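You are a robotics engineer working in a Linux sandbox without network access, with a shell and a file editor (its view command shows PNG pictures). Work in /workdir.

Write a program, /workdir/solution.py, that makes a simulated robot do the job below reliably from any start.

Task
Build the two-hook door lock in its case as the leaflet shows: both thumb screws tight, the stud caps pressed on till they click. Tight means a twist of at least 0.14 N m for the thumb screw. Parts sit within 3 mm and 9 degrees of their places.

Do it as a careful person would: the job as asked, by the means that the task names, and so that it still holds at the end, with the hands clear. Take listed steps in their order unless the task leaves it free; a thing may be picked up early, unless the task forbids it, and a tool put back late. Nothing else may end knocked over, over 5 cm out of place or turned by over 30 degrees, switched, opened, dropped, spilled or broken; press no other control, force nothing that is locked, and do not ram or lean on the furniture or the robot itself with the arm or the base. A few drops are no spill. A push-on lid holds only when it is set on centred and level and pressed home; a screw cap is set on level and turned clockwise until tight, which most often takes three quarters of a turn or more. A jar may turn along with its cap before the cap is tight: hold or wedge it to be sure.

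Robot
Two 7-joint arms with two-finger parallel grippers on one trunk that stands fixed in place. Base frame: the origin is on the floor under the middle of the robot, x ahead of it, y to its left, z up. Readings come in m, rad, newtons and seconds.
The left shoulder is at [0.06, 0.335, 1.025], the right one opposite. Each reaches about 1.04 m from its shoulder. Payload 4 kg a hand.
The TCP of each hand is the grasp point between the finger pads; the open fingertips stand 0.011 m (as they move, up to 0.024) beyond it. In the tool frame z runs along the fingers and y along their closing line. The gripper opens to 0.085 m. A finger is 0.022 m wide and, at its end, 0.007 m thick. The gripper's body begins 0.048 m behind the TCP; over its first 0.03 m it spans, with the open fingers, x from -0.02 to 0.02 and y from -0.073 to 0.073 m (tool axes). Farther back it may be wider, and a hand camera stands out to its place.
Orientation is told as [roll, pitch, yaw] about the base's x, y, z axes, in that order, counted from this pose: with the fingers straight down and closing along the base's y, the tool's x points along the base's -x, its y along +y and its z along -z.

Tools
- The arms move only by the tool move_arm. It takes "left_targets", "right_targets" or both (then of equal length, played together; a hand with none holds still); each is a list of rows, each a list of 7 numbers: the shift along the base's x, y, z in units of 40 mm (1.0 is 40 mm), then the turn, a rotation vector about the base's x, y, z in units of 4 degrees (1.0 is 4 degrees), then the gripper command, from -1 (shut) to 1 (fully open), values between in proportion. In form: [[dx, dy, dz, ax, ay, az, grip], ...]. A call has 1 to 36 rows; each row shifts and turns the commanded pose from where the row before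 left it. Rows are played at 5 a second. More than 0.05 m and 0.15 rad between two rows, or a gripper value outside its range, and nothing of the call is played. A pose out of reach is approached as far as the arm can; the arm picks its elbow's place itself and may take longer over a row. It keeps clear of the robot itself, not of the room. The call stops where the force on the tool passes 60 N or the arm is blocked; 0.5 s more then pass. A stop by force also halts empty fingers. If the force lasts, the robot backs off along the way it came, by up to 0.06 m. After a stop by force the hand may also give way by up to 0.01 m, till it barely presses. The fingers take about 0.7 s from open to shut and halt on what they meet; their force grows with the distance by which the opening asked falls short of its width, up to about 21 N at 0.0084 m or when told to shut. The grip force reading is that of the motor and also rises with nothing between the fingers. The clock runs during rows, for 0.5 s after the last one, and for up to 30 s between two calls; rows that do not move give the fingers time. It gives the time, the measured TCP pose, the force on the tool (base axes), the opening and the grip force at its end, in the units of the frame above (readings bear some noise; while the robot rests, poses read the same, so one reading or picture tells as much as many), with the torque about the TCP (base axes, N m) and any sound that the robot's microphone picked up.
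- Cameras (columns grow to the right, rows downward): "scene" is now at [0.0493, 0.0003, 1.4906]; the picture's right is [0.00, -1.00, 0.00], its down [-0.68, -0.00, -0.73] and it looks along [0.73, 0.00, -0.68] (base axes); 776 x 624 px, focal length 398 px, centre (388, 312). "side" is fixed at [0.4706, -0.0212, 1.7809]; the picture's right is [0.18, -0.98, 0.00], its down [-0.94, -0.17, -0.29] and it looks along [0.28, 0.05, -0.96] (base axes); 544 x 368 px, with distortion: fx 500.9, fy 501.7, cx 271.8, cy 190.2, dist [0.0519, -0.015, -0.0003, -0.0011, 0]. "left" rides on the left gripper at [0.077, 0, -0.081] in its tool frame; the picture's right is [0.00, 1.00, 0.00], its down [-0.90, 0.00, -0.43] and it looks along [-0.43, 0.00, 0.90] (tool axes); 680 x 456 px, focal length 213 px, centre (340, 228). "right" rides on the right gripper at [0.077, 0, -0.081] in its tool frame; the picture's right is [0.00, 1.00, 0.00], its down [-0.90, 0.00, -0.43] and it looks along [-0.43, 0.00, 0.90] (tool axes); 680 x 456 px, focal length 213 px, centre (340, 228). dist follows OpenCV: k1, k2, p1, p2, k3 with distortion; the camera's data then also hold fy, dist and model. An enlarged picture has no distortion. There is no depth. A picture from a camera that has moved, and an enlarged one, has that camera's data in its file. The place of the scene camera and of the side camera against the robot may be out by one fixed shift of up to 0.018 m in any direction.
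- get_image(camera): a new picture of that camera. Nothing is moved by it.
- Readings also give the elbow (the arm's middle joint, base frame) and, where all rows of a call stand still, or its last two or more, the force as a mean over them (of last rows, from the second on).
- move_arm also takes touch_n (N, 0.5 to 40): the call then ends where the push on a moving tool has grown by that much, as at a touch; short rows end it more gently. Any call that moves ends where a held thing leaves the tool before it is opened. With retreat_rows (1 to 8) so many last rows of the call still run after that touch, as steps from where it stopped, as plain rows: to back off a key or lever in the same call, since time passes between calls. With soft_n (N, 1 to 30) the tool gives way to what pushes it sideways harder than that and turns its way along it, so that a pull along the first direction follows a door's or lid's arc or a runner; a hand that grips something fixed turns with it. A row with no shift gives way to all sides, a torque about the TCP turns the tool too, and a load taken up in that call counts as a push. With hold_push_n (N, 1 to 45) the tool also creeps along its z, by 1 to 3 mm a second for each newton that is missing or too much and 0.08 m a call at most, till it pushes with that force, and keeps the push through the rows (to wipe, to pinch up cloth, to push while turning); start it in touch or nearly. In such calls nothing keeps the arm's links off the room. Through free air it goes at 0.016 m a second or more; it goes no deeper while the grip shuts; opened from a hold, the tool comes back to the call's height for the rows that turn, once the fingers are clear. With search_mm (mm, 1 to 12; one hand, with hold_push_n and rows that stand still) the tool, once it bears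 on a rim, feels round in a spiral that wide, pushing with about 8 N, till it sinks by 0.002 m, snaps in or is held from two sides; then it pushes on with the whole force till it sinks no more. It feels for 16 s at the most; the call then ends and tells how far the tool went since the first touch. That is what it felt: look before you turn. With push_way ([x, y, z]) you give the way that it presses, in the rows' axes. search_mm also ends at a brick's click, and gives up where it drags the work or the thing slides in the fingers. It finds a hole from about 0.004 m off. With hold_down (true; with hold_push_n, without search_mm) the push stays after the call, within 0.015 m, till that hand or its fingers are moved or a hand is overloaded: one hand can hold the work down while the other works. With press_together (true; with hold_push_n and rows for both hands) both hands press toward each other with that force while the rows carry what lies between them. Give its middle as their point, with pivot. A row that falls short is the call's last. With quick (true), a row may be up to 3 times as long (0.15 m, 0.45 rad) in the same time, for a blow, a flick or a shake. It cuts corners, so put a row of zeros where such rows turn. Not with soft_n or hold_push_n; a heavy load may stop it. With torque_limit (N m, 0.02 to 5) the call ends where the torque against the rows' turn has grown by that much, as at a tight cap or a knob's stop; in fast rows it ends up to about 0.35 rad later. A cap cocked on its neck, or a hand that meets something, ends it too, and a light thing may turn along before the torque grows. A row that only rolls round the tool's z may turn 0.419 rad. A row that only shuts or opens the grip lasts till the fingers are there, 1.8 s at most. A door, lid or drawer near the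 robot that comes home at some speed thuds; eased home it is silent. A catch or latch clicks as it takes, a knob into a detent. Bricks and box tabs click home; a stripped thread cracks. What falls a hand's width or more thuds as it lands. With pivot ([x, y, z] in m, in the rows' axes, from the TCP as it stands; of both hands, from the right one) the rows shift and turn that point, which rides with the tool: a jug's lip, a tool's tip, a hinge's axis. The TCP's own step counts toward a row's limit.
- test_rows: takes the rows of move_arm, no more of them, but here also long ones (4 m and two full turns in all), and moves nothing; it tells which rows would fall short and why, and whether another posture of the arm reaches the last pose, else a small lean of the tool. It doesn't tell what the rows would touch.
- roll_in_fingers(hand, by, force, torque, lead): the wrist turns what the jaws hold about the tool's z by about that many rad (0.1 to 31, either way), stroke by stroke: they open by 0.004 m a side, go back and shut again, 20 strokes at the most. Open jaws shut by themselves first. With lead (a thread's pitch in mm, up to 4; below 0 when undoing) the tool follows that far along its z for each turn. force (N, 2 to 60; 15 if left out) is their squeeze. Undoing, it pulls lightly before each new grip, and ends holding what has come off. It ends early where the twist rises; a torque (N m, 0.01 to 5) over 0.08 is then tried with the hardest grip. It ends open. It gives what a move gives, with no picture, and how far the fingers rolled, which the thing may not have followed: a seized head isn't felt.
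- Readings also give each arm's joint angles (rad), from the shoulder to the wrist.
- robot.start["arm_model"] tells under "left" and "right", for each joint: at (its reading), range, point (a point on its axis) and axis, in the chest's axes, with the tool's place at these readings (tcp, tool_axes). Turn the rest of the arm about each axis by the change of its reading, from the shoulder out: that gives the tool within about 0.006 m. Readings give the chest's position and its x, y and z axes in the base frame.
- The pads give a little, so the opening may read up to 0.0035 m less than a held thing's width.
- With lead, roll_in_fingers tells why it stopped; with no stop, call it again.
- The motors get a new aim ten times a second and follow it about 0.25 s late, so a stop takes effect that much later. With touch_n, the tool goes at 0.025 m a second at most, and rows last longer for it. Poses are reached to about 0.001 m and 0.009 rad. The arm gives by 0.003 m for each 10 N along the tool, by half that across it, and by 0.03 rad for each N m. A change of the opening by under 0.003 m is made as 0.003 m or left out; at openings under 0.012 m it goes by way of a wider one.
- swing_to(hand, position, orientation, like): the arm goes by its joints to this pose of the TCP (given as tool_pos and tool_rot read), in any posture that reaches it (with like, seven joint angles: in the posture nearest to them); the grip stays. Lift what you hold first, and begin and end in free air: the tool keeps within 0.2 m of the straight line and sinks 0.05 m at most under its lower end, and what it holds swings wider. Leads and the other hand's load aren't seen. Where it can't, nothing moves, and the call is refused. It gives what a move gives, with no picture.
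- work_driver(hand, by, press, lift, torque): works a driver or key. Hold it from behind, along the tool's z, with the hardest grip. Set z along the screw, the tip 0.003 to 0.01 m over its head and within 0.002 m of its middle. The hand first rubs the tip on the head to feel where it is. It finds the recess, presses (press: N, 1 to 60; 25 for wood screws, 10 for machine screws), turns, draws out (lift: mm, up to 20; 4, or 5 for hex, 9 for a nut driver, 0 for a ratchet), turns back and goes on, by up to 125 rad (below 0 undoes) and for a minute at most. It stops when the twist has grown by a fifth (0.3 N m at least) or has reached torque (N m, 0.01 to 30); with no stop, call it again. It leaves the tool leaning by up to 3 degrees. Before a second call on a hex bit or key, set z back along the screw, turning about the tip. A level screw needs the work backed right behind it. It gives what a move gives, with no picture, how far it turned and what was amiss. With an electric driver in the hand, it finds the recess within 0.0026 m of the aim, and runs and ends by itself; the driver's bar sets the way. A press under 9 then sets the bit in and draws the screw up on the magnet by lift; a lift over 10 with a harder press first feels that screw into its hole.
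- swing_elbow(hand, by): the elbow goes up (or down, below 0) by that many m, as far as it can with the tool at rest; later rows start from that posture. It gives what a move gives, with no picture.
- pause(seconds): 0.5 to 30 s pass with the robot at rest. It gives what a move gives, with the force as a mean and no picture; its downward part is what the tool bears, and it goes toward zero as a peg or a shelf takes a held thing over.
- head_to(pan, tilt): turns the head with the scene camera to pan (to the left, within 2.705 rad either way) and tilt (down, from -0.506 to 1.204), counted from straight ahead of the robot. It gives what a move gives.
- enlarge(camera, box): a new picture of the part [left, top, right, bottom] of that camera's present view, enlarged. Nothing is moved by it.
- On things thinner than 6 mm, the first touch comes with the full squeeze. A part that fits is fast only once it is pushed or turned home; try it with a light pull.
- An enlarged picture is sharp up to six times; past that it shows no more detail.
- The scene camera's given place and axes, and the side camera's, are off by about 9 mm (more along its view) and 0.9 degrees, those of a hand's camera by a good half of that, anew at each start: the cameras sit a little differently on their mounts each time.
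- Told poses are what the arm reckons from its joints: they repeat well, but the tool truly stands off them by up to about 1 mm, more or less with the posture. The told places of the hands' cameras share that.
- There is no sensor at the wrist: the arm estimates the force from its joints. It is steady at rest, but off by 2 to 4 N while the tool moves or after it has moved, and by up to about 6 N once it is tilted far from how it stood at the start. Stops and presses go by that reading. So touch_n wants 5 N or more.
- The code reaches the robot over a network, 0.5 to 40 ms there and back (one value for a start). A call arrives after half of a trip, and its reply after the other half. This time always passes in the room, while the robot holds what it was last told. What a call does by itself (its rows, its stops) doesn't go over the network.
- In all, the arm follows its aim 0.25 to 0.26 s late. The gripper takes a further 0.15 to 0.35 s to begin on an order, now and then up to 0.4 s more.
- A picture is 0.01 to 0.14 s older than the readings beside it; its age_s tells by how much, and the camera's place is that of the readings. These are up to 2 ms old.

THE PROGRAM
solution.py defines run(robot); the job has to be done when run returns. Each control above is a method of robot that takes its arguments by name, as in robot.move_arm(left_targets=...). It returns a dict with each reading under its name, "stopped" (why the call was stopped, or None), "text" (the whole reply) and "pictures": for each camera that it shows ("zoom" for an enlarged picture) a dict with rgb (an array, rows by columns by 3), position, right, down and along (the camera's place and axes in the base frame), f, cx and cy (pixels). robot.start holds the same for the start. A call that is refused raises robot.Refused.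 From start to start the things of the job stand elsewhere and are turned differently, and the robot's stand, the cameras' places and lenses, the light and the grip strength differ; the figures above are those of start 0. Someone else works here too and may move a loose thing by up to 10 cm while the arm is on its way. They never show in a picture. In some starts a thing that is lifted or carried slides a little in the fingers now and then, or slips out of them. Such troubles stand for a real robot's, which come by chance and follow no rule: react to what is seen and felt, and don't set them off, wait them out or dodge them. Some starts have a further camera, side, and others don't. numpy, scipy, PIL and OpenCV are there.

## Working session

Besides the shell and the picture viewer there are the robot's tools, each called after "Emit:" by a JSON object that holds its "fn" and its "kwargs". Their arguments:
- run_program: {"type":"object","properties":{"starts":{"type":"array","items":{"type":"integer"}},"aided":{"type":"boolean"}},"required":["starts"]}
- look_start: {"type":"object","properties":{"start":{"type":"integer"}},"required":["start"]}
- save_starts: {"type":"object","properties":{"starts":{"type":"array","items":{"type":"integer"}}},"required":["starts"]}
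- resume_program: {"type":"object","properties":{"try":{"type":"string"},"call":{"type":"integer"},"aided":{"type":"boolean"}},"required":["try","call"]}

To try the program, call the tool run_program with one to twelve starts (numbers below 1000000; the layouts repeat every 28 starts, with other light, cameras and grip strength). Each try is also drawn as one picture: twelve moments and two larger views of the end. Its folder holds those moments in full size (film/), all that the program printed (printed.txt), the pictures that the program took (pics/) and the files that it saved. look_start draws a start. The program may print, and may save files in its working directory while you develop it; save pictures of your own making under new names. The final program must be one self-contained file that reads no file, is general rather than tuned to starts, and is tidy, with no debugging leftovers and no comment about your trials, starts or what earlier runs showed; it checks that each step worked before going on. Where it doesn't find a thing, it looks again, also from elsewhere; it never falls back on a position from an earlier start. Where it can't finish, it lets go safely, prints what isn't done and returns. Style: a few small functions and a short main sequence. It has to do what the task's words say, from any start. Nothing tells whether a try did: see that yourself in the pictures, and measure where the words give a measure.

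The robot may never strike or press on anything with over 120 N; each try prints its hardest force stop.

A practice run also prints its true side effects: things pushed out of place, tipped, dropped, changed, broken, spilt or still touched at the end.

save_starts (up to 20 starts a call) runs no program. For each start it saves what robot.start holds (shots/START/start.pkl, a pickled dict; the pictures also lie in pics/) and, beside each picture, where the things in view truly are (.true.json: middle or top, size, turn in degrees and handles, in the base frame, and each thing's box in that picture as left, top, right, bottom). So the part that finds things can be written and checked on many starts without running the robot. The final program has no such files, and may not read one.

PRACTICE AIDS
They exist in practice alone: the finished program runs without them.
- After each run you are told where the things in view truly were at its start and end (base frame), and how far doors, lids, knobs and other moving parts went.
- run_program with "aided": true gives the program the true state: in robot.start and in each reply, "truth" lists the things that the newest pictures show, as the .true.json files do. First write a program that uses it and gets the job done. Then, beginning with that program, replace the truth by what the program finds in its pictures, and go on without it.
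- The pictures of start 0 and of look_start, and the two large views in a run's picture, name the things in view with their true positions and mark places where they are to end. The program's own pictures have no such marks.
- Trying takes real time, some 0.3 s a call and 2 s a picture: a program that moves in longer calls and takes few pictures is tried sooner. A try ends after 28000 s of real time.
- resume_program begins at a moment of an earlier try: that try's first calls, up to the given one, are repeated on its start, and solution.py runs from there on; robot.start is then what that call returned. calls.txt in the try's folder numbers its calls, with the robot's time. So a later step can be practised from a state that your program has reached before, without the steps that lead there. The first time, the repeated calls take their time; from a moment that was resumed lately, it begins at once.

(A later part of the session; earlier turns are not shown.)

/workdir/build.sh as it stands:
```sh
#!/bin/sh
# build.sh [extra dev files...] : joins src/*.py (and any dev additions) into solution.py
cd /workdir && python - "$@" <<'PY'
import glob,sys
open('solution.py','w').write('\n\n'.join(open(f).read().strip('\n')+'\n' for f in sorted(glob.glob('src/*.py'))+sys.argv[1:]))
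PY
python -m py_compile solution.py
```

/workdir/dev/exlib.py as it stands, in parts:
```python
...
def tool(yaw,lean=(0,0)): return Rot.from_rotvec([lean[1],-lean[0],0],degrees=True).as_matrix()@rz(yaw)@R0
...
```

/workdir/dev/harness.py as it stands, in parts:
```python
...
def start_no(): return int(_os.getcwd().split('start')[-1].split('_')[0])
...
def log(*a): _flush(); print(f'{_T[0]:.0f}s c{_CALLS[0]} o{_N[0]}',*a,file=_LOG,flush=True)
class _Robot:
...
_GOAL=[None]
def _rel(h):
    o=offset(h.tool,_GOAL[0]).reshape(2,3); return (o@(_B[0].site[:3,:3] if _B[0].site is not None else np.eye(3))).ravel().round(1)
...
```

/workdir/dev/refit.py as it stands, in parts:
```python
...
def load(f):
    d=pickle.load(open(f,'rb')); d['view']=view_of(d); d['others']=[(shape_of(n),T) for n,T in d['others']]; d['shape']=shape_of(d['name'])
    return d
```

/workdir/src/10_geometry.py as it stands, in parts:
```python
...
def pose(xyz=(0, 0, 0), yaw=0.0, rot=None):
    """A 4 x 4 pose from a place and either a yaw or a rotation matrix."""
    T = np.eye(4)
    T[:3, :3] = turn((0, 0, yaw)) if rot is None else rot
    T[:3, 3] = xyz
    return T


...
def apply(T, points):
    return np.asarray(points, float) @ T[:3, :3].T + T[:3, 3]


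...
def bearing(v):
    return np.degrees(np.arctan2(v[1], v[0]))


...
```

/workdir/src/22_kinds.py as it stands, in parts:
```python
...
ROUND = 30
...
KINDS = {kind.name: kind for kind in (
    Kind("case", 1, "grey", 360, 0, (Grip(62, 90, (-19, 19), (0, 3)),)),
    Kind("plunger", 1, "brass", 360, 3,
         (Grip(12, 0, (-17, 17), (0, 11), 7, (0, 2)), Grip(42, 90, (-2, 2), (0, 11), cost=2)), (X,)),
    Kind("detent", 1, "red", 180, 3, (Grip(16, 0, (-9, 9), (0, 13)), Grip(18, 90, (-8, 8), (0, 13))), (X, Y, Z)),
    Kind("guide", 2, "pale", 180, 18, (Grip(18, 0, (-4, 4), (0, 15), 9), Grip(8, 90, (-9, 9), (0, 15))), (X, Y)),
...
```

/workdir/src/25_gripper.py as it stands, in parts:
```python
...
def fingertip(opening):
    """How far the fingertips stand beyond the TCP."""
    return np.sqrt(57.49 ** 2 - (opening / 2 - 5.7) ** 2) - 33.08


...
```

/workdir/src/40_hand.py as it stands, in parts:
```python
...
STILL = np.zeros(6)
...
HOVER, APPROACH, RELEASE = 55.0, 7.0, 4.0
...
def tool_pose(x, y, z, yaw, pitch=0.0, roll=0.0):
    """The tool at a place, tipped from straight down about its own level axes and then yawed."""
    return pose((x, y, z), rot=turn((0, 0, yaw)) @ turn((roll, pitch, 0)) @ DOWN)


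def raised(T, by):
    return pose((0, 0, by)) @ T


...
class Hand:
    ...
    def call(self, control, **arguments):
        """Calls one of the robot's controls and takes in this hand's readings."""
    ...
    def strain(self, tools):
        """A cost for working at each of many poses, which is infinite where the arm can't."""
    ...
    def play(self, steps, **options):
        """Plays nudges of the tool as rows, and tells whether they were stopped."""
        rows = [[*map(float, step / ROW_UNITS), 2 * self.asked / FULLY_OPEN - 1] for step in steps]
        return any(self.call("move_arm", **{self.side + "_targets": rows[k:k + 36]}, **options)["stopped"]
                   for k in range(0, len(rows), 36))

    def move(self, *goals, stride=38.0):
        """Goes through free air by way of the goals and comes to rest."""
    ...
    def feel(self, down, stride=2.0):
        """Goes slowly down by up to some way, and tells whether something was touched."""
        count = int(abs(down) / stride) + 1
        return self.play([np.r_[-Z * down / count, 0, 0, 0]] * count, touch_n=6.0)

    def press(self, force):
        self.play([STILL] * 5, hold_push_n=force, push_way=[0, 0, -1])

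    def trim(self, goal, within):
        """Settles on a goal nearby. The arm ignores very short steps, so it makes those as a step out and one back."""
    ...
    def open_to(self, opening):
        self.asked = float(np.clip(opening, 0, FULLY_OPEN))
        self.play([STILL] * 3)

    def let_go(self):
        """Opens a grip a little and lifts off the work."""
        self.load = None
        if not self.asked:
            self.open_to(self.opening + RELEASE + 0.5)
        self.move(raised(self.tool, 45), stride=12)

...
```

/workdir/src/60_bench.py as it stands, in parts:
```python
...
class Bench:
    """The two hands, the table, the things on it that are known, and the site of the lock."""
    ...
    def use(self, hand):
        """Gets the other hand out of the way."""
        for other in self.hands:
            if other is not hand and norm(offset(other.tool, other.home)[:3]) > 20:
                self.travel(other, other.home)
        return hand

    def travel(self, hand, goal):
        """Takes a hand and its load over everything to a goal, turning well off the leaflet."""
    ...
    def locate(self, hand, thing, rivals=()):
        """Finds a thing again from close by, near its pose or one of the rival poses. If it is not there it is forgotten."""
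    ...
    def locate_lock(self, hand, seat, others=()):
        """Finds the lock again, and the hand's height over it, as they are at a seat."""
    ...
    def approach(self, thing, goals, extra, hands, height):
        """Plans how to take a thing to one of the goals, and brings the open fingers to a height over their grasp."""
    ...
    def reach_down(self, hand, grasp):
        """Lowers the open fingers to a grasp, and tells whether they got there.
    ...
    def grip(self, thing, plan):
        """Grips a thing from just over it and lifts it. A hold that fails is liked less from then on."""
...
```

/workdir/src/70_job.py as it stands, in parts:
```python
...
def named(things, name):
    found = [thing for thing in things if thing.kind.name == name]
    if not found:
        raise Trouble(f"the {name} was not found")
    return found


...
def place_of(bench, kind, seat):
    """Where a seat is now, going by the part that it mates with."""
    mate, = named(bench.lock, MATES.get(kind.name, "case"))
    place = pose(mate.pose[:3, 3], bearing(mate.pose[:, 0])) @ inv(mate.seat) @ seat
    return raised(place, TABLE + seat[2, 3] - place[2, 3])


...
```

View /workdir/tmp/m.png

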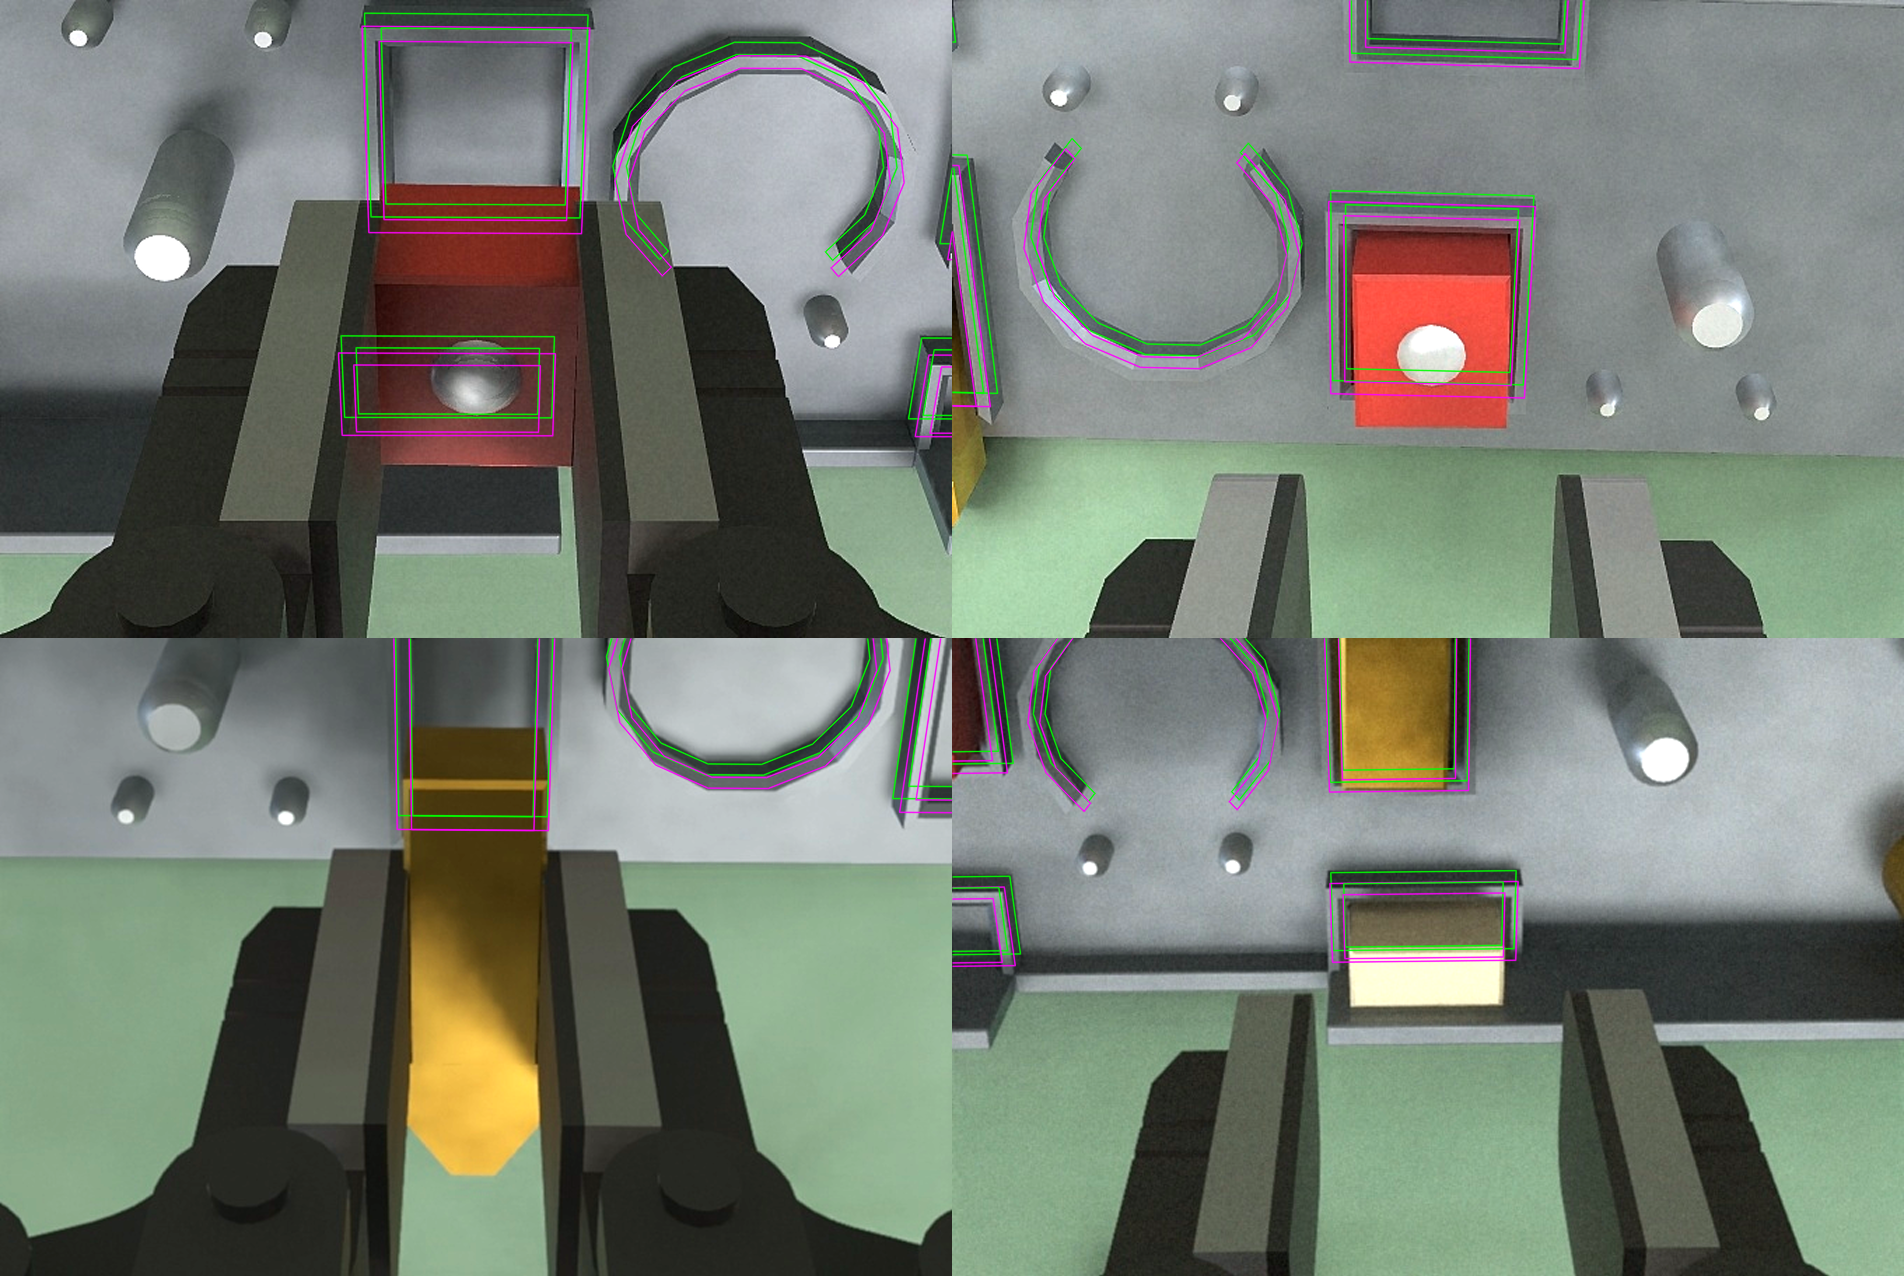

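```bash
cd /workdir && grep 'STEP' runs/015_start6/log.txt | cut -c1-60 | sed -n '14,19p'
cat > dev/exp1.py <<'E'
def _exp_pocket(b):
    kind=KINDS['detent']; seat=pose((29,-10.5,3))
    thing,=named(b.loose,'detent'); goals=[place_of(b,kind,seat@pose(yaw=y)) for y in (0,180)]
    hand=b.approach(thing,goals,[0,0],b.hands,45).hand; b.locate(hand,thing)
    plan=b.approach(thing,goals,[0,0],[hand],14); plan.tool=plan.tool@pose((0,0,-3.5)); b.grip(thing,plan)
    seat=seat@pose(yaw=180*plan.goal); load=hand.load
    for aim in [(0,0),(0,0),(.8,0),(1.5,0),(2.2,0),(3,0),(4,0),(-1.5,0),(-3,0),(0,1.5),(0,-1.5),(0,3),(0,0)]:
        b.travel(hand,raised(place_of(b,kind,seat),28)@inv(load.held))
        b.locate_lock(hand,seat,[(kind.shape,hand.tool@load.held)])
        g0=place_of(b,kind,seat)@inv(load.held); goal=pose(b.site[:3,:3]@(*aim,0))@g0
        hand.move(raised(goal,9),stride=12); hand.trim(raised(goal,9),(.3,.3,2,.4,.4,.6)); _GOAL[0]=g0; a=_rel(hand)
        hand.feel(14); t=_rel(hand); hand.press(12); log('EXP aim',aim,a[:2],'touch',t[:3],'pressed',_rel(hand)[:3],_R[0][hand.side+'_force'],f'level {hand.level:.1f}')
        if aim is not None and len(_EXP)<12: hand.move(raised(hand.tool,15),stride=12)
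        _EXP.append(1)
    hand.let_go(); thing.pose,thing.seat=place_of(b,kind,seat),seat; b.things.append(thing)
    hand.asked=14.; yaw=bearing(b.site[:,0]); seat=pose((92,-11,29))
    for x,y in [(0,2),(0,9),(0,10.5),(0,12),(0,13.5),(0,15),(0,17),(0,20),(0,23),(8,12),(10,12),(12,12)]:
        def at(z): return b.site@tool_pose(92+x,-11-y-7,29+z+fingertip(14),0)
        b.travel(hand,at(30)); b.locate_lock(hand,seat); s0=b.site.copy()
        hand.move(at(3),stride=12); hand.trim(at(3),(.3,.3,2,.4,.4,.6))
        touched=hand.feel(26); q=apply(inv(hand.tool),apply(b.site,(92,-11,29)))
        log('EXP finger',x,y,touched,'pin in tool: x %.1f y-inner %.1f behind tip %.1f'%(q[0],abs(q[1])-hand.opening/2,fingertip(14)-q[2]),_R[0][hand.side+'_force'])
        hand.move(raised(hand.tool,32),stride=12)
_EXP=[]
def _exp_torque(b,robot):
    screw=named(b.lock,'screw')[0]; head=screw.kind.grips[0]
    grasps = np.array([tool_pose(0, 0, head.heights[0] + 4 + fingertip(head.width), yaw) for yaw in range(0, 360, ROUND)])
    costs = np.array([hand.strain(screw.pose @ grasps) for hand in b.hands]); k,g=np.unravel_index(costs.argmin(),costs.shape)
    hand,grasp=b.use(b.hands[k]),grasps[g]; hand.asked=head.width+APPROACH
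    b.travel(hand,raised(screw.pose@grasp,45)); b.locate_lock(hand,screw.seat); goal=screw.pose@grasp
    def truth():
        r=robot.enlarge(camera=hand.side,box=[270,130,410,260]); T=r.get('truth'); T=T.get('things',T) if isinstance(T,dict) else T
        log('EXP truth',[t.get('name') if isinstance(t,dict) else t for t in T or []],[t for t in T or [] if 'screw' in str(t)][:2])
    truth(); hand.move(raised(goal,10),stride=12); b.reach_down(hand,goal)
    for tq in (.22,.3,.3,.45,.6,.9,1.3):
        hand.open_to(0); hand.press(6)
        r=hand.call('roll_in_fingers',hand=hand.side,by=1.5,torque=tq,lead=1.0); hand.asked=hand.opening
    hand.let_go(); truth()
    for tq in (.05,):
        hand.move(goal,stride=12); hand.open_to(0); r=hand.call('roll_in_fingers',hand=hand.side,by=-.5,torque=.1,lead=-1.0); hand.asked=hand.opening; hand.let_go()
def run(robot):
    r=_Robot(robot); b=Bench(r)
    try: _exp_pocket(b) if start_no()==8 else _exp_torque(b,r)
    except Exception: log(traceback.format_exc())
    log('END')
E
./build.sh dev/harness.py dev/exp1.py
```

```text
659s c399 o70 STEP 14 fit_part screw
685s c419 o75 STEP 15 fit_part screw
718s c438 o80 STEP 16 tighten_screws
1148s c471 o86 STEP 17 fit_part backplate
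1189s c493 o91 STEP 18 fit_part spindle
1231s c518 o96 STEP 19 fit_part lever
```

Emit:
{"fn": "resume_program", "kwargs": {"try": "015_start8", "call": 79}}

```text
start 8: the program ran to its end; ended at 422 s after 199 calls; force stops 0; side effects: none; picture: runs/016_start8/film.png
truly, at the start (base frame, m): lock case middle [0.688, -0.133, 0.754], turned -91.0 degrees; lock hook middle [0.501, 0.045, 0.748], turned 176.0 degrees; guide block middle [0.544, 0.1, 0.748], turned -140.0 degrees; lock hook middle [0.63, 0.093, 0.748], turned -61.0 degrees; guide block middle [0.733, 0.261, 0.748], turned 51.0 degrees; drive hub middle [0.616, -0.059, 0.748], turned 36.0 degrees; strike plunger middle [0.535, 0.236, 0.745], turned 64.0 degrees; detent block middle [0.617, 0.018, 0.747], turned -62.0 degrees; drive bar middle [0.704, 0.099, 0.753], turned -90.0 degrees; faceplate middle [0.558, -0.102, 0.749], turned -92.0 degrees; lock cover middle [0.847, 0.161, 0.76], turned -20.0 degrees; square spindle middle [0.785, -0.455, 0.765], turned -90.0 degrees; backplate middle [0.702, -0.35, 0.744], turned 71.0 degrees; key cylinder middle [0.622, -0.298, 0.751], turned 63.0 degrees; thumb lever middle [0.904, -0.427, 0.748], turned -112.0 degrees; pull handle middle [0.625, -0.497, 0.761], turned 172.0 degrees
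truly, at the end (base frame, m): lock case middle [0.664, -0.151, 0.754], turned 71.0 degrees; lock hook middle [0.501, 0.045, 0.748], turned 176.0 degrees; guide block middle [0.544, 0.1, 0.748], turned -140.0 degrees; lock hook middle [0.63, 0.093, 0.748], turned -61.0 degrees; guide block middle [0.733, 0.261, 0.748], turned 51.0 degrees; drive hub middle [0.616, -0.059, 0.748], turned 36.0 degrees; strike plunger middle [0.673, -0.184, 0.748], turned 72.0 degrees; detent block middle [0.684, -0.126, 0.75], turned -108.0 degrees; drive bar middle [0.704, 0.099, 0.753], turned -90.0 degrees; faceplate middle [0.558, -0.102, 0.749], turned -92.0 degrees; lock cover middle [0.847, 0.161, 0.76], turned -20.0 degrees; square spindle middle [0.785, -0.455, 0.765], turned -90.0 degrees; backplate middle [0.702, -0.35, 0.744], turned 71.0 degrees; key cylinder middle [0.622, -0.298, 0.751], turned 63.0 degrees; thumb lever middle [0.904, -0.427, 0.748], turned -112.0 degrees; pull handle middle [0.625, -0.497, 0.761], turned 172.0 degrees
```

```bash
cd /workdir; grep 'EXP\|locate_lock\|reach\|Trace\|Error' runs/016_start8/log.txt | cut -c1-170 | sed 's/^[0-9]*s c[0-9]* o[0-9]* *//'
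```

```text
reach True level -0.4->-0.1 gap 8.0 off [ 0.  -0.1 -0.1 -0.1 -0.   0. ]
fit locate_lock lock 0.59 [ 0.  -0.1  0.4 -0.1  0.   0.2]
EXP aim (0, 0) [-0.1 -0.2] touch [-0.2 -0.2 -0.1] pressed [ 0.6 -0.9 -0.4] [-2.1, -1.7, 12.0] level -0.5
fit locate_lock lock 0.57 [ 0.  -0.1 -0.  -0.1  0.  -0.1]
EXP aim (0, 0) [ 0.  -0.2] touch [ 0.2 -0.2 -0.1] pressed [ 0.4 -0.6 -0.2] [-2.7, -1.6, 12.2] level -0.4
fit locate_lock lock 0.57 [-0.1  0.1  0.2 -0.  -0.   0.1]
EXP aim (0.8, 0) [1.  0.4] touch [0.9 0.1 2.9] pressed [ 0.6 -0.3 -0.5] [-3.5, -2.4, 11.2] level -0.6
fit locate_lock lock 0.56 [-0.2  0.1 -0.2 -0.1  0.   0.1]
EXP aim (1.5, 0) [ 1.7 -0.2] touch [ 1.1 -0.5  3.5] pressed [ 0.5 -1.5  2.7] [-4.7, -3.3, 12.0] level -0.4
fit locate_lock lock 0.57 [ 0.2 -0.1  0.2 -0.1 -0.   0. ]
EXP aim (2.2, 0) [1.6 0.1] touch [ 1.2 -0.2  3.2] pressed [ 1.  -0.7  2.7] [-4.2, -2.4, 11.5] level -0.6
fit locate_lock lock 0.58 [-0.2  0.1 -0.1 -0.1 -0.  -0. ]
EXP aim (3, 0) [ 2.9 -0.3] touch [ 3.2 -0.7  4.7] pressed [ 3.4 -1.   4.6] [-2.3, -0.4, 11.7] level -0.5
fit locate_lock lock 0.57 [ 0.3 -0.1  0.3 -0.1  0.  -0. ]
EXP aim (4, 0) [ 4.1 -0. ] touch [ 4.4 -0.6  4.7] pressed [ 4.7 -1.2  4.3] [-3.6, -2.2, 11.3] level -0.7
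fit locate_lock lock 0.57 [-0.1  0.  -0.1 -0.1  0.   0. ]
EXP aim (-1.5, 0) [-1.2 -0.1] touch [-0.5 -0.9 -0.3] pressed [-0.6 -1.  -0.4] [-2.5, 0.6, 11.3] level -0.5
fit locate_lock lock 0.58 [-0.7 -0.3  0.1 -0.1  0.  -0. ]
EXP aim (-3, 0) [-3.   0.3] touch [-0.7 -0.1 -0.5] pressed [-0.7 -0.4 -0.6] [-1.5, 1.3, 12.7] level -0.6
fit locate_lock lock 0.60 [-1.6 -1.9  0.1 -0.1  0.   0.2]
EXP aim (0, 1.5) [0.1 1.8] touch [-0.4  0.3 -0.5] pressed [-0.2  0.1 -0.6] [-1.8, -2.0, 11.6] level -0.6
fit locate_lock lock 0.58 [-1.3  0.2 -0.1 -0.1  0.1  0.4]
EXP aim (0, -1.5) [-0.  -1.8] touch [-0.1 -1.1  2.5] pressed [ 0.3 -1.2 -0.3] [-4.1, -0.9, 11.8] level -0.5
fit locate_lock lock 0.59 [ 0.2  0.1  0.  -0.1  0.   0.1]
EXP aim (0, 3) [-0.1  2.8] touch [0.2 2.6 4.8] pressed [1.  0.6 3. ] [2.0, -3.2, 9.7] level -0.4
fit locate_lock lock 0.56 [-0.2 -0.1  0.1 -0.1  0.  -0. ]
EXP aim (0, 0) [ 0.2 -0.2] touch [ 0.1 -0.1 -0. ] pressed [ 0.4 -0.7 -0.4] [-2.4, -1.6, 12.7] level -0.5
fit locate_lock lock 0.65 [-0.1 -0.4 -0.3 -0.   0.1 -0.1]
EXP finger 0 2 True pin in tool: x 0.2 y-inner 1.8 behind tip 0.1 [-0.7, -0.9, 0.8]
fit locate_lock lock 0.63 [-0.2 -0.   0.  -0.   0.1 -0.1]
EXP finger 0 9 True pin in tool: x -0.5 y-inner 10.2 behind tip 5.5 [2.5, 0.9, 1.5]
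fit locate_lock lock 0.64 [-0.6  0.9 -0.  -0.   0.1  0.4]
EXP finger 0 10.5 True pin in tool: x 0.0 y-inner 11.1 behind tip 5.8 [0.3, -0.9, 3.1]
fit locate_lock lock 0.65 [ 0.  -0.2  0.3 -0.   0.1  0. ]
EXP finger 0 12 True pin in tool: x 0.1 y-inner 12.6 behind tip 6.0 [-0.5, 0.2, 1.6]
fit locate_lock lock 0.64 [-0.  -0.3  0.1 -0.   0.1 -0. ]
EXP finger 0 13.5 True pin in tool: x -0.5 y-inner 15.1 behind tip 8.6 [1.5, -0.3, 0.7]
fit locate_lock lock 0.63 [-0.4  0.2 -0.   0.   0.1  0.2]
EXP finger 0 15 True pin in tool: x 0.4 y-inner 15.7 behind tip 12.5 [0.2, -0.5, -0.2]
fit locate_lock lock 0.64 [-0.7  0.5 -0.   0.   0.1  0.3]
EXP finger 0 17 False pin in tool: x 0.1 y-inner 17.2 behind tip 23.5 [0.3, 0.0, 1.3]
fit locate_lock lock 0.66 [-0.  -0.1  0.1  0.   0.1  0.2]
EXP finger 0 20 False pin in tool: x 0.2 y-inner 19.8 behind tip 23.7 [-0.7, -0.1, 1.4]
fit locate_lock lock 0.64 [-0.3  0.1  0.2  0.1  0.1 -0. ]
EXP finger 0 23 False pin in tool: x -0.1 y-inner 23.4 behind tip 24.1 [0.4, -0.1, 1.0]
fit locate_lock lock 0.66 [ 0.1  0.1  0.  -0.   0.1 -0. ]
EXP finger 8 12 True pin in tool: x 7.7 y-inner 11.8 behind tip 5.9 [0.1, 0.0, 2.6]
fit locate_lock lock 0.65 [ 0.1 -0.2  0.1 -0.1  0.1  0. ]
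EXP finger 10 12 True pin in tool: x 10.3 y-inner 12.3 behind tip 7.9 [1.7, -0.2, 2.4]
fit locate_lock lock 0.63 [-0.5  0.1  0.3 -0.   0.2 -0.1]
EXP finger 12 12 True pin in tool: x 11.8 y-inner 12.0 behind tip 8.0 [0.6, 0.4, 1.6]
```

Emit:
{"fn": "resume_program", "kwargs": {"try": "015_start6", "call": 471, "aided": true}}

```text
start 6: the program ran to its end; ended at 1328 s after 33 calls; force stops 0; side effects: none; picture: runs/017_start6/film.png
truly, at the start (base frame, m): lock case middle [0.694, -0.2, 0.754], turned -88.0 degrees; lock hook middle [0.784, -0.113, 0.748], turned 10.0 degrees; guide block middle [0.644, 0.2, 0.748], turned 106.0 degrees; lock hook middle [0.538, 0.111, 0.748], turned 13.0 degrees; guide block middle [0.497, -0.052, 0.748], turned -93.0 degrees; drive hub middle [0.531, 0.202, 0.748], turned 76.0 degrees; strike plunger middle [0.605, -0.127, 0.745], turned 145.0 degrees; detent block middle [0.565, 0.265, 0.747], turned -32.0 degrees; drive bar middle [0.683, 0.094, 0.753], turned -99.0 degrees; faceplate middle [0.547, -0.156, 0.749], turned -88.0 degrees; lock cover middle [0.759, 0.082, 0.764], turned -99.0 degrees; square spindle middle [0.785, -0.455, 0.765], turned -90.0 degrees; backplate middle [0.719, -0.43, 0.744], turned -96.0 degrees; key cylinder middle [0.633, -0.308, 0.751], turned 171.0 degrees; thumb lever middle [0.867, -0.428, 0.748], turned 109.0 degrees; pull handle middle [0.654, -0.523, 0.761], turned -84.0 degrees
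truly, at the end (base frame, m): lock case middle [0.694, -0.2, 0.754], turned -88.0 degrees; lock hook middle [0.68, -0.264, 0.751], turned -88.0 degrees; guide block middle [0.719, -0.232, 0.751], turned 92.0 degrees; lock hook middle [0.676, -0.148, 0.751], turned -88.0 degrees; guide block middle [0.717, -0.167, 0.751], turned -88.0 degrees; drive hub middle [0.695, -0.2, 0.751], turned -88.0 degrees; strike plunger middle [0.673, -0.173, 0.748], turned -88.0 degrees; detent block middle [0.685, -0.23, 0.75], turned -88.0 degrees; drive bar middle [0.707, -0.2, 0.755], turned 92.0 degrees; faceplate middle [0.679, -0.201, 0.752], turned -88.0 degrees; lock cover middle [0.697, -0.2, 0.775], turned -88.0 degrees; square spindle middle [0.785, -0.455, 0.765], turned -90.0 degrees; backplate middle [0.719, -0.43, 0.744], turned -96.0 degrees; key cylinder middle [0.633, -0.308, 0.751], turned 171.0 degrees; thumb lever middle [0.867, -0.428, 0.748], turned 109.0 degrees; pull handle middle [0.654, -0.523, 0.761], turned -84.0 degrees
```

```bash
cd /workdir; grep -v '   fit' runs/017_start6/log.txt | cut -c1-900 | sed 's/^[0-9]*s c[0-9]* o[0-9]* *//'; awk '/STEP 21 /{f=1} /STEP 22 /{f=0} f' runs/015_start6/log.txt | grep -v 'pressed' | cut -c1-200 | sed 's/^[0-9]*s c[0-9]* //' | head -24
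```

```text
resumed /workdir/runs/015_start6/ck_0471.pkl
EXP truth ['lock case', 'lock hook', 'guide block', 'lock hook', 'guide block', 'drive hub', 'strike plunger', 'detent block', 'drive bar', 'faceplate', 'lock cover', 'square spindle', 'backplate', 'key cylinder', 'thumb lever', 'pull handle'] []
reach True level -1.7->-1.7 gap 28.4 off [-0.3 -0.1  0.6  0.2 -0.3 -0. ]
text: roll_in_fingers fingers rolled: 1.501 | strokes: 3
rolled 1.5 0.22 [ 708.5 -102.6  793.2] [-0.2, 0.18, -0.03] T
text: roll_in_fingers fingers rolled: 1.501 | strokes: 2
rolled 1.5 0.3 [ 708.8 -102.5  793.5] [-0.24, -0.1, -0.05] T
text: roll_in_fingers fingers rolled: 1.501 | strokes: 2
rolled 1.5 0.3 [ 708.6 -102.7  793.6] [-0.22, -0.17, 0.03] T
text: roll_in_fingers fingers rolled: 1.501 | strokes: 2
rolled 1.5 0.45 [ 708.4 -102.1  794. ] [0.1, -0.22, 0.0] T
text: roll_in_fingers fingers rolled: 1.501 | strokes: 2
rolled 1.5 0.6 [ 708.2 -102.6  794.1] [-0.27, -0.08, 0.06] T
text: roll_in_fingers fingers rolled: 1.501 | strokes: 2
rolled 1.5 0.9 [ 708.2 -103.5  794.6] [-0.26, 0.04, -0.1] T
text: roll_in_fingers fingers rolled: 1.501 | strokes: 2
rolled 1.5 1.3 [ 708.  -102.9  794.4] [-0.15, -0.03, -0.06] T
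EXP truth ['lock case', 'lock hook', 'guide block', 'lock hook', 'guide block', 'drive hub', 'strike plunger', 'detent block', 'drive bar', 'faceplate', 'lock cover', 'square spindle', 'backplate', 'key cylinder', 'thumb lever', 'pull handle'] []
text: roll_in_fingers fingers rolled: 0.0 | strokes: 2 | stopped: the twist at the wrist rose to the torque asked for
rolled -0.5 0.1 [ 708.7 -102.1  792.8] [-0.19, -0.32, 0.01] T
END
o108 STEP 21 fit_part handle
o108 PICK handle [ 654.8 -523.7  740. ] [ 0.   0.  96.2]
o109    fit locate handle 0.79 [ 0.8  1.5 -0.1  0.   0.  -0.1]
o109    reach True level -2.2->-2.2 gap 26.6 off [ 0.1  0.5 -0.2  0.1  0.1 -0.3]
o109   picked right 14 open 13.9 cost 2.6 stance [ 655. -519.  827. -264.   10.    0.] goal [ 714.1 -198.7  773. ] [  0.    0.  -87.8]
o110    fit locate_in_hand handle 0.66 [ 0.4  0.1 -0.  -0.  -0.1  0.2] | 0.66 [ 0.6  0.1 -0.9 -0.1  0.4  0.2] | 0.66 [ 0.7  0.  -1.1 -0.1  0.6  0.2]
o111    fit locate_lock lock 0.72 [ 0.2 -0.1 -0.4 -0.  -0.1  0.3]
o111    touch handle [ 0.2  0.3  5.  -0.1  0.1 -0. ] level -1.8
o112    fit locate_in_hand handle 0.50 [-0.3 -0.2  0.   0.1 -0.1  0.1] | 0.58 [-0.5 -0.3  2.1  0.3  1.3  0.2] | 0.53 [ 2.  -0.2  0.8  0.1  0.6  0.2]
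o113    fit locate_lock lock 0.69 [-0.2 -0.2 -0.4  0.  -0.  -0.1]
o113    touch handle [-0.2 -0.1  4.2  0.3  0.2 -0. ] level -1.4
o114    fit locate_in_hand handle 0.59 [ 0.6 -0.2  0.1  0.2  0.2 -0. ] | 0.63 [ 0.4 -0.2  0.8  0.3  0.2  0. ] | 0.59 [ 0.8 -0.2  1.3  0.2 -0.7  0. ]
o115    fit locate_lock lock 0.70 [ 0.2  0.1  0.1  0.  -0.   0.1]
o115    touch handle [ 0.5 -0.1  3.6  0.  -0.2 -0.3] level -1.5
o116    fit locate_in_hand handle 0.61 [ 0.2 -0.1  0.1  0.1  0.2  0.1] | 0.66 [-0.  -0.1  0.9  0.2  0.4  0.1] | 0.66 [-0.  -0.1  1.1  0.2  0.2  0.1]
o117    fit locate_lock lock 0.70 [-0.3  0.3 -0.2 -0.  -0.   0. ]
o117    touch handle [-0.4  0.7  3.2 -0.1  0.2 -0.2] level -1.3
o118    fit locate_in_hand handle 0.61 [ 0.6 -0.   0.1  0.1  0.2  0.1] | 0.62 [ 0.7 -0.1  0.5  0.1  0.1  0.1] | 0.62 [ 0.8 -0.1  0.5  0.1 -0.1  0.1]
o119    fit locate_lock lock 0.71 [ 0.1 -0.2 -0.   0.  -0.   0. ]
o119    touch handle [ 0.  -0.7  2.8 -0.   0.1 -0.1] level -1.3
o120    fit locate_in_hand handle 0.66 [-0.3  0.   0.1  0.   0.1  0.1] | 0.68 [-0.5 -0.   0.7  0.1  0.   0.1] | 0.68 [-0.5 -0.   0.8  0.1 -0.1  0.1]
o121    fit locate_lock lock 0.67 [ 0.8  0.4  0.1  0.  -0.1 -0. ]
o121    touch handle [0.1 0.2 2.1 0.1 0.1 0.1] level -1.4
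o121 TROUBLE the handle does not go in
```

```bash
cd /workdir
grep -A14 'STEP 16' runs/015_start6/log.txt | grep -v '  fit' | cut -c1-150
cat > dev/exp2.py <<'E'
def _exp_torque(b,robot):
  for n,screw in enumerate(named(b.lock,'screw')):
    head=screw.kind.grips[0]
    grasps = np.array([tool_pose(0, 0, head.heights[0] + 3 + fingertip(head.width), yaw) for yaw in range(0, 360, ROUND)])
    costs = np.array([hand.strain(screw.pose @ grasps) for hand in b.hands]); k,g=np.unravel_index(costs.argmin(),costs.shape)
    hand,grasp=b.use(b.hands[k]),grasps[g]; hand.asked=head.width+APPROACH
    b.travel(hand,raised(screw.pose@grasp,45)); b.locate_lock(hand,screw.seat); goal=screw.pose@grasp
    hand.move(raised(goal,10),stride=12); b.reach_down(hand,goal)
    def m(): return np.array(_R[0][hand.side+'_moment'])
    def sweep(tag,step,count):
        out=[]; y0=bearing(hand.tool[:,0])
        for _ in range(count):
            hand.play([np.r_[0,0,0,0,0,step],STILL,STILL]); out.append(f'{(bearing(hand.tool[:,0])-y0+180)%360-180:.0f}:{m()[2]:.2f}')
        log('EXP',tag,' '.join(out),f'open {hand.opening:.1f} grip',_R[0][hand.side+'_grasp_force'],_R[0][hand.side+'_force'])
    hand.play([STILL]*3); log('EXP free',m()); sweep('free cw',-3,3); sweep('free ccw',3,3)
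    hand.open_to(0); hand.play([STILL]*3); log('EXP gripped',m(),hand.opening)
    if n==0:
        sweep('cw',-2,10); hand.open_to(27); log('EXP opened',m()); hand.open_to(0); log('EXP gripped',m())
        sweep('cw big',-8,5); hand.open_to(27); log('EXP opened',m()); hand.open_to(0); log('EXP gripped',m())
    sweep('ccw',2,10); sweep('ccw big',8,6); hand.open_to(27); log('EXP opened',m())
    for tq,by in ((.22,6),(.22,1.5),(.3,1.5),(.45,1.5),(.8,1.5)) if n==0 else ((.22,6),):
        hand.call('roll_in_fingers',hand=hand.side,by=by,torque=tq,lead=1.0)
    hand.asked=hand.opening; hand.play([STILL]*3); log('EXP free',m()); hand.open_to(0); log('EXP gripped',m())
    sweep('ccw',2,10); sweep('ccw big',8,3); sweep('cw',-4,18)
    hand.let_go()
def run(robot):
    r=_Robot(robot); b=Bench(r)
    try: _exp_torque(b,r)
    except Exception: log(traceback.format_exc())
    log('END')
E
./build.sh dev/harness.py dev/exp2.py
```

```text
718s c438 o80 STEP 16 tighten_screws
732s c444 o81    reach True level -1.3->-1.3 gap 32.6 off [-0.5 -0.2 -0.  -0.1  0.1 -0. ]
795s c447 o81   text: roll_in_fingers fingers rolled: 14.486 | strokes: 6
795s c447 o81    rolled 31 0.22 [ 716.7 -295.1  795.6] [-0.5, 0.04, -0.03] None
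866s c448 o81   text: roll_in_fingers fingers rolled: 15.708 | strokes: 6
866s c448 o81    rolled 31 0.22 [ 715.7 -295.1  794.1] [-0.02, -0.18, -0.05] None
925s c449 o81   text: roll_in_fingers fingers rolled: 7.871 | strokes: 6 | stopped: the twist at the wrist rose to the torque asked for
925s c449 o81    rolled 31 0.22 [ 716.1 -295.6  793.9] [-0.29, 0.02, -0.1] None
940s c450 o81   text: roll_in_fingers fingers rolled: 1.1 | strokes: 2 | stopped: the twist at the wrist rose to the torque asked for
940s c450 o81    rolled 1.5 0.22 [ 716.2 -295.2  793.9] [-0.22, -0.23, 0.0] None
944s c454 o83   VERIFY screw 0.72 [-0.8  2.5  0.1  0.2  0.3  0.7] level [-0.7  2.4  0.7]
```

Emit:
{"fn": "resume_program", "kwargs": {"try": "015_start6", "call": 471, "aided": true}}

```text
start 6: the program ran to its end; ended at 1429 s after 159 calls; force stops 0; side effects: none; picture: runs/018_start6/film.png
truly, at the start (base frame, m): lock case middle [0.694, -0.2, 0.754], turned -88.0 degrees; lock hook middle [0.784, -0.113, 0.748], turned 10.0 degrees; guide block middle [0.644, 0.2, 0.748], turned 106.0 degrees; lock hook middle [0.538, 0.111, 0.748], turned 13.0 degrees; guide block middle [0.497, -0.052, 0.748], turned -93.0 degrees; drive hub middle [0.531, 0.202, 0.748], turned 76.0 degrees; strike plunger middle [0.605, -0.127, 0.745], turned 145.0 degrees; detent block middle [0.565, 0.265, 0.747], turned -32.0 degrees; drive bar middle [0.683, 0.094, 0.753], turned -99.0 degrees; faceplate middle [0.547, -0.156, 0.749], turned -88.0 degrees; lock cover middle [0.759, 0.082, 0.764], turned -99.0 degrees; square spindle middle [0.785, -0.455, 0.765], turned -90.0 degrees; backplate middle [0.719, -0.43, 0.744], turned -96.0 degrees; key cylinder middle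 [0.633, -0.308, 0.751], turned 171.0 degrees; thumb lever middle [0.867, -0.428, 0.748], turned 109.0 degrees; pull handle middle [0.654, -0.523, 0.761], turned -84.0 degrees
truly, at the end (base frame, m): lock case middle [0.695, -0.2, 0.754], turned -88.0 degrees; lock hook middle [0.681, -0.264, 0.751], turned -88.0 degrees; lock hook middle [0.676, -0.148, 0.751], turned -88.0 degrees; drive hub middle [0.695, -0.2, 0.751], turned -88.0 degrees; strike plunger middle [0.674, -0.173, 0.748], turned -88.0 degrees; faceplate middle [0.679, -0.201, 0.752], turned -88.0 degrees; lock cover middle [0.697, -0.2, 0.775], turned -88.0 degrees; square spindle middle [0.785, -0.455, 0.765], turned -90.0 degrees; backplate middle [0.719, -0.43, 0.744], turned -96.0 degrees; key cylinder middle [0.633, -0.308, 0.751], turned 171.0 degrees; thumb lever middle [0.867, -0.428, 0.748], turned 109.0 degrees; pull handle middle [0.654, -0.523, 0.761], turned -84.0 degrees; thumb screw middle [0.708, -0.104, 0.763], turned 139.0 degrees; thumb screw middle [0.716, -0.295, 0.763], turned 118.0 degrees; stud cap middle [0.768, -0.248, 0.746], turned -61.0 degrees; stud cap middle [0.55, -0.337, 0.746], turned -5.0 degrees
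```

```bash
cd /workdir; grep -v '   fit' runs/018_start6/log.txt | cut -c1-300 | sed 's/^[0-9]*s c[0-9]* o[0-9]* *//'
```

```text
resumed /workdir/runs/015_start6/ck_0471.pkl
reach True level -1.7->-1.7 gap 27.4 off [ 0.4 -0.2 -0.8 -0.1  0.1 -0. ]
EXP free [0.11 0.27 0.1 ]
EXP free cw -3:0.05 -6:-0.06 -9:0.09 open 26.7 grip 0.0 [-1.3, 2.5, 1.0]
EXP free ccw 3:0.00 6:-0.01 9:-0.09 open 26.7 grip 0.0 [-1.0, 0.4, 2.0]
EXP gripped [-0.16 -0.18 -0.13] 19.5
EXP cw -2:0.14 -4:0.09 -6:0.21 -8:0.12 -10:0.02 -12:-0.05 -14:0.17 -16:0.02 -18:-0.02 -20:0.01 open 19.5 grip 21.8 [0.3, 0.2, 1.1]
EXP opened [-0.06 -0.17 -0.01]
EXP gripped [-0.01 -0.11  0.02]
EXP cw big -8:0.09 -16:0.05 -24:0.03 -32:0.05 -40:0.08 open 20.1 grip 21.9 [-0.8, -2.8, 1.1]
EXP opened [-0.12 -0.2  -0.12]
EXP gripped [-0.29  0.07 -0.22]
EXP ccw 1:-0.16 3:-0.12 6:-0.16 8:-0.12 10:-0.06 12:-0.17 14:-0.12 15:-0.12 17:-0.09 19:-0.19 open 20.1 grip 22.4 [0.9, 0.4, 2.8]
EXP ccw big 8:-0.14 16:-0.22 24:-0.29 32:-0.04 40:-0.11 48:0.06 open 19.5 grip 21.3 [-0.6, 1.9, 2.0]
EXP opened [-0.41 -0.32  0.12]
text: roll_in_fingers fingers rolled: 0.681 | strokes: 2 | stopped: the twist at the wrist rose to the torque asked for
rolled 6 0.22 [ 708.6 -102.3  791.5] [-0.26, 0.06, -0.05] T
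text: roll_in_fingers fingers rolled: 0.035 | strokes: 2 | stopped: the twist at the wrist rose to the torque asked for
rolled 1.5 0.22 [ 708.5 -102.6  791.7] [-0.27, -0.51, -0.13] T
text: roll_in_fingers fingers rolled: 1.501 | strokes: 2
rolled 1.5 0.3 [ 708.6 -103.3  792.1] [-0.25, 0.01, -0.07] T
text: roll_in_fingers fingers rolled: 1.501 | strokes: 2
rolled 1.5 0.45 [ 710.8 -101.9  792.2] [-0.35, -0.15, -0.11] T
text: roll_in_fingers fingers rolled: 1.501 | strokes: 2
rolled 1.5 0.8 [ 709.2 -103.7  792.8] [0.04, -0.11, 0.06] T
EXP free [ 0.05 -0.12  0.06]
EXP gripped [-0.07 -0.1   0.1 ]
EXP ccw 2:-0.14 4:-0.03 6:-0.02 8:-0.04 10:-0.07 12:-0.12 14:-0.06 16:-0.07 18:-0.11 20:-0.07 open 19.5 grip 22.0 [-1.0, 0.7, 1.4]
EXP ccw big 8:-0.11 16:-0.13 24:-0.03 open 19.5 grip 22.2 [1.0, 0.0, 0.9]
EXP cw -4:0.04 -8:0.07 -12:0.10 -16:0.04 -20:0.06 -24:0.17 -27:0.08 -31:0.11 -35:-0.02 -39:0.05 -44:0.01 -48:0.05 -52:0.12 -56:0.23 -60:0.12 -63:0.06 -68:0.11 -72:0.09 open 19.5 grip 22.4 [0.8, 1.2, 0.2]
reach True level -0.8->-0.8 gap 27.4 off [ 0.5 -0.2  0.1  0.   0.   0.1]
EXP free [-0.15 -0.02  0.02]
EXP free cw -3:0.08 -6:-0.07 -9:-0.08 open 26.7 grip 0.1 [-0.6, 0.8, 0.5]
EXP free ccw 3:0.09 6:0.03 9:0.06 open 26.7 grip 0.1 [0.4, 1.3, 0.7]
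EXP gripped [-0.2   0.08 -0.02] 20.1
EXP ccw 2:-0.04 4:-0.11 6:-0.15 8:-0.12 10:-0.17 12:-0.19 14:-0.11 16:-0.21 18:-0.24 20:-0.21 open 19.5 grip 21.8 [-0.3, -1.8, 2.2]
EXP ccw big 8:-0.06 16:-0.15 24:-0.18 32:-0.16 40:0.01 48:0.02 open 19.5 grip 21.6 [-1.4, -0.2, 0.6]
EXP opened [-0.12 -0.12  0.01]
text: roll_in_fingers fingers rolled: 0.925 | strokes: 2 | stopped: the twist at the wrist rose to the torque asked for
rolled 6 0.22 [ 716.  -295.1  791.9] [-0.24, -0.16, -0.16] T
EXP free [-0.24 -0.17 -0.14]
EXP gripped [-0.29 -0.14 -0.06]
EXP ccw 2:-0.05 4:-0.04 6:-0.09 8:-0.01 10:-0.23 12:-0.13 14:0.04 16:-0.12 18:-0.13 20:-0.05 open 19.5 grip 22.1 [-0.6, 1.5, -0.4]
EXP ccw big 8:0.03 16:-0.04 24:-0.15 open 19.5 grip 22.0 [-0.1, 1.8, -0.8]
EXP cw -4:0.00 -8:-0.09 -12:-0.02 -16:0.01 -20:-0.10 -24:0.00 -28:0.02 -32:-0.09 -36:-0.01 -40:-0.07 -43:0.18 -48:0.07 -52:0.13 -55:0.12 -60:0.01 -63:-0.02 -68:-0.04 -72:0.03 open 19.5 grip 21.3 [0.7, 0.5, 0.3]
END
```

```bash
cd /workdir && cat > dev/exp3.py <<'E'
def _exp_torque(b,robot):
  for n,screw in enumerate(named(b.lock,'screw')):
    head=screw.kind.grips[0]
    grasps = np.array([tool_pose(0, 0, head.heights[0] + 2 + fingertip(head.width), yaw) for yaw in range(0, 360, ROUND)])
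    costs = np.array([hand.strain(screw.pose @ grasps) for hand in b.hands]); k,g=np.unravel_index(costs.argmin(),costs.shape)
    hand,grasp=b.use(b.hands[k]),grasps[g]; hand.asked=head.width+APPROACH
    b.travel(hand,raised(screw.pose@grasp,45)); b.locate_lock(hand,screw.seat); goal=screw.pose@grasp
    def truth(tag):
        for cam in (hand.side,'scene','left' if hand.side=='right' else 'right'):
            r=robot.get_image(camera=cam); T=r.get('truth'); T=T.get('things',T) if isinstance(T,dict) else T
            S=[t for t in T or [] if 'screw' in str(t)]
            if S: break
        log('EXP',tag,cam,len(T),[{k:v for k,v in t.items() if k not in('name','size','box')} for t in S] if tag=='first' else [[v for k,v in t.items() if 'turn' in k or 'yaw' in k or k=='middle'] for t in S])
        return S
    if not truth('first'): return
    hand.move(raised(goal,10),stride=12); b.reach_down(hand,goal)
    for tq,by,f in ((.3,-2,21),(.06,4,15),(.1,1.5,15),(.14,1.5,15),(.18,1.5,15),(.22,1.5,15),(.3,1.5,15),(.45,1.5,60),(.45,3,60)) if n==0 else ((.45,1.5,60),(.3,-2,21),(.16,4,15),(.16,1.5,15),(.45,1.5,60)):
        hand.call('roll_in_fingers',hand=hand.side,by=by,torque=tq,lead=1.0*np.sign(by),force=f); hand.asked=hand.opening; truth((tq,by))
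    hand.load=None; hand.open_to(27); hand.let_go()
def run(robot):
    r=_Robot(robot); b=Bench(r)
    try: _exp_torque(b,r)
    except Exception: log(traceback.format_exc())
    log('END')
E
./build.sh dev/harness.py dev/exp3.py
```

```text
(no output)
```

Emit:
{"fn": "resume_program", "kwargs": {"try": "015_start6", "call": 471, "aided": true}}

```text
start 6: the program ran to its end; ended at 1370 s after 44 calls; force stops 0; side effects: none; picture: runs/019_start6/film.png
truly, at the start (base frame, m): lock case middle [0.694, -0.2, 0.754], turned -88.0 degrees; lock hook middle [0.784, -0.113, 0.748], turned 10.0 degrees; guide block middle [0.644, 0.2, 0.748], turned 106.0 degrees; lock hook middle [0.538, 0.111, 0.748], turned 13.0 degrees; guide block middle [0.497, -0.052, 0.748], turned -93.0 degrees; drive hub middle [0.531, 0.202, 0.748], turned 76.0 degrees; strike plunger middle [0.605, -0.127, 0.745], turned 145.0 degrees; detent block middle [0.565, 0.265, 0.747], turned -32.0 degrees; drive bar middle [0.683, 0.094, 0.753], turned -99.0 degrees; faceplate middle [0.547, -0.156, 0.749], turned -88.0 degrees; lock cover middle [0.759, 0.082, 0.764], turned -99.0 degrees; square spindle middle [0.785, -0.455, 0.765], turned -90.0 degrees; backplate middle [0.719, -0.43, 0.744], turned -96.0 degrees; key cylinder middle [0.633, -0.308, 0.751], turned 171.0 degrees; thumb lever middle [0.867, -0.428, 0.748], turned 109.0 degrees; pull handle middle [0.654, -0.523, 0.761], turned -84.0 degrees
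truly, at the end (base frame, m): lock case middle [0.695, -0.2, 0.754], turned -88.0 degrees; lock hook middle [0.68, -0.264, 0.751], turned -88.0 degrees; lock hook middle [0.676, -0.148, 0.751], turned -88.0 degrees; drive hub middle [0.695, -0.2, 0.751], turned -88.0 degrees; strike plunger middle [0.674, -0.173, 0.748], turned -88.0 degrees; faceplate middle [0.679, -0.201, 0.752], turned -88.0 degrees; lock cover middle [0.697, -0.2, 0.775], turned -88.0 degrees; square spindle middle [0.785, -0.455, 0.765], turned -90.0 degrees; backplate middle [0.719, -0.43, 0.744], turned -96.0 degrees; key cylinder middle [0.633, -0.308, 0.751], turned 171.0 degrees; thumb lever middle [0.867, -0.428, 0.748], turned 109.0 degrees; pull handle middle [0.654, -0.523, 0.761], turned -84.0 degrees; thumb screw middle [0.708, -0.104, 0.763], turned 138.0 degrees; thumb screw middle [0.715, -0.296, 0.763], turned 117.0 degrees; stud cap middle [0.768, -0.248, 0.746], turned -61.0 degrees; stud cap middle [0.55, -0.337, 0.746], turned -5.0 degrees
```

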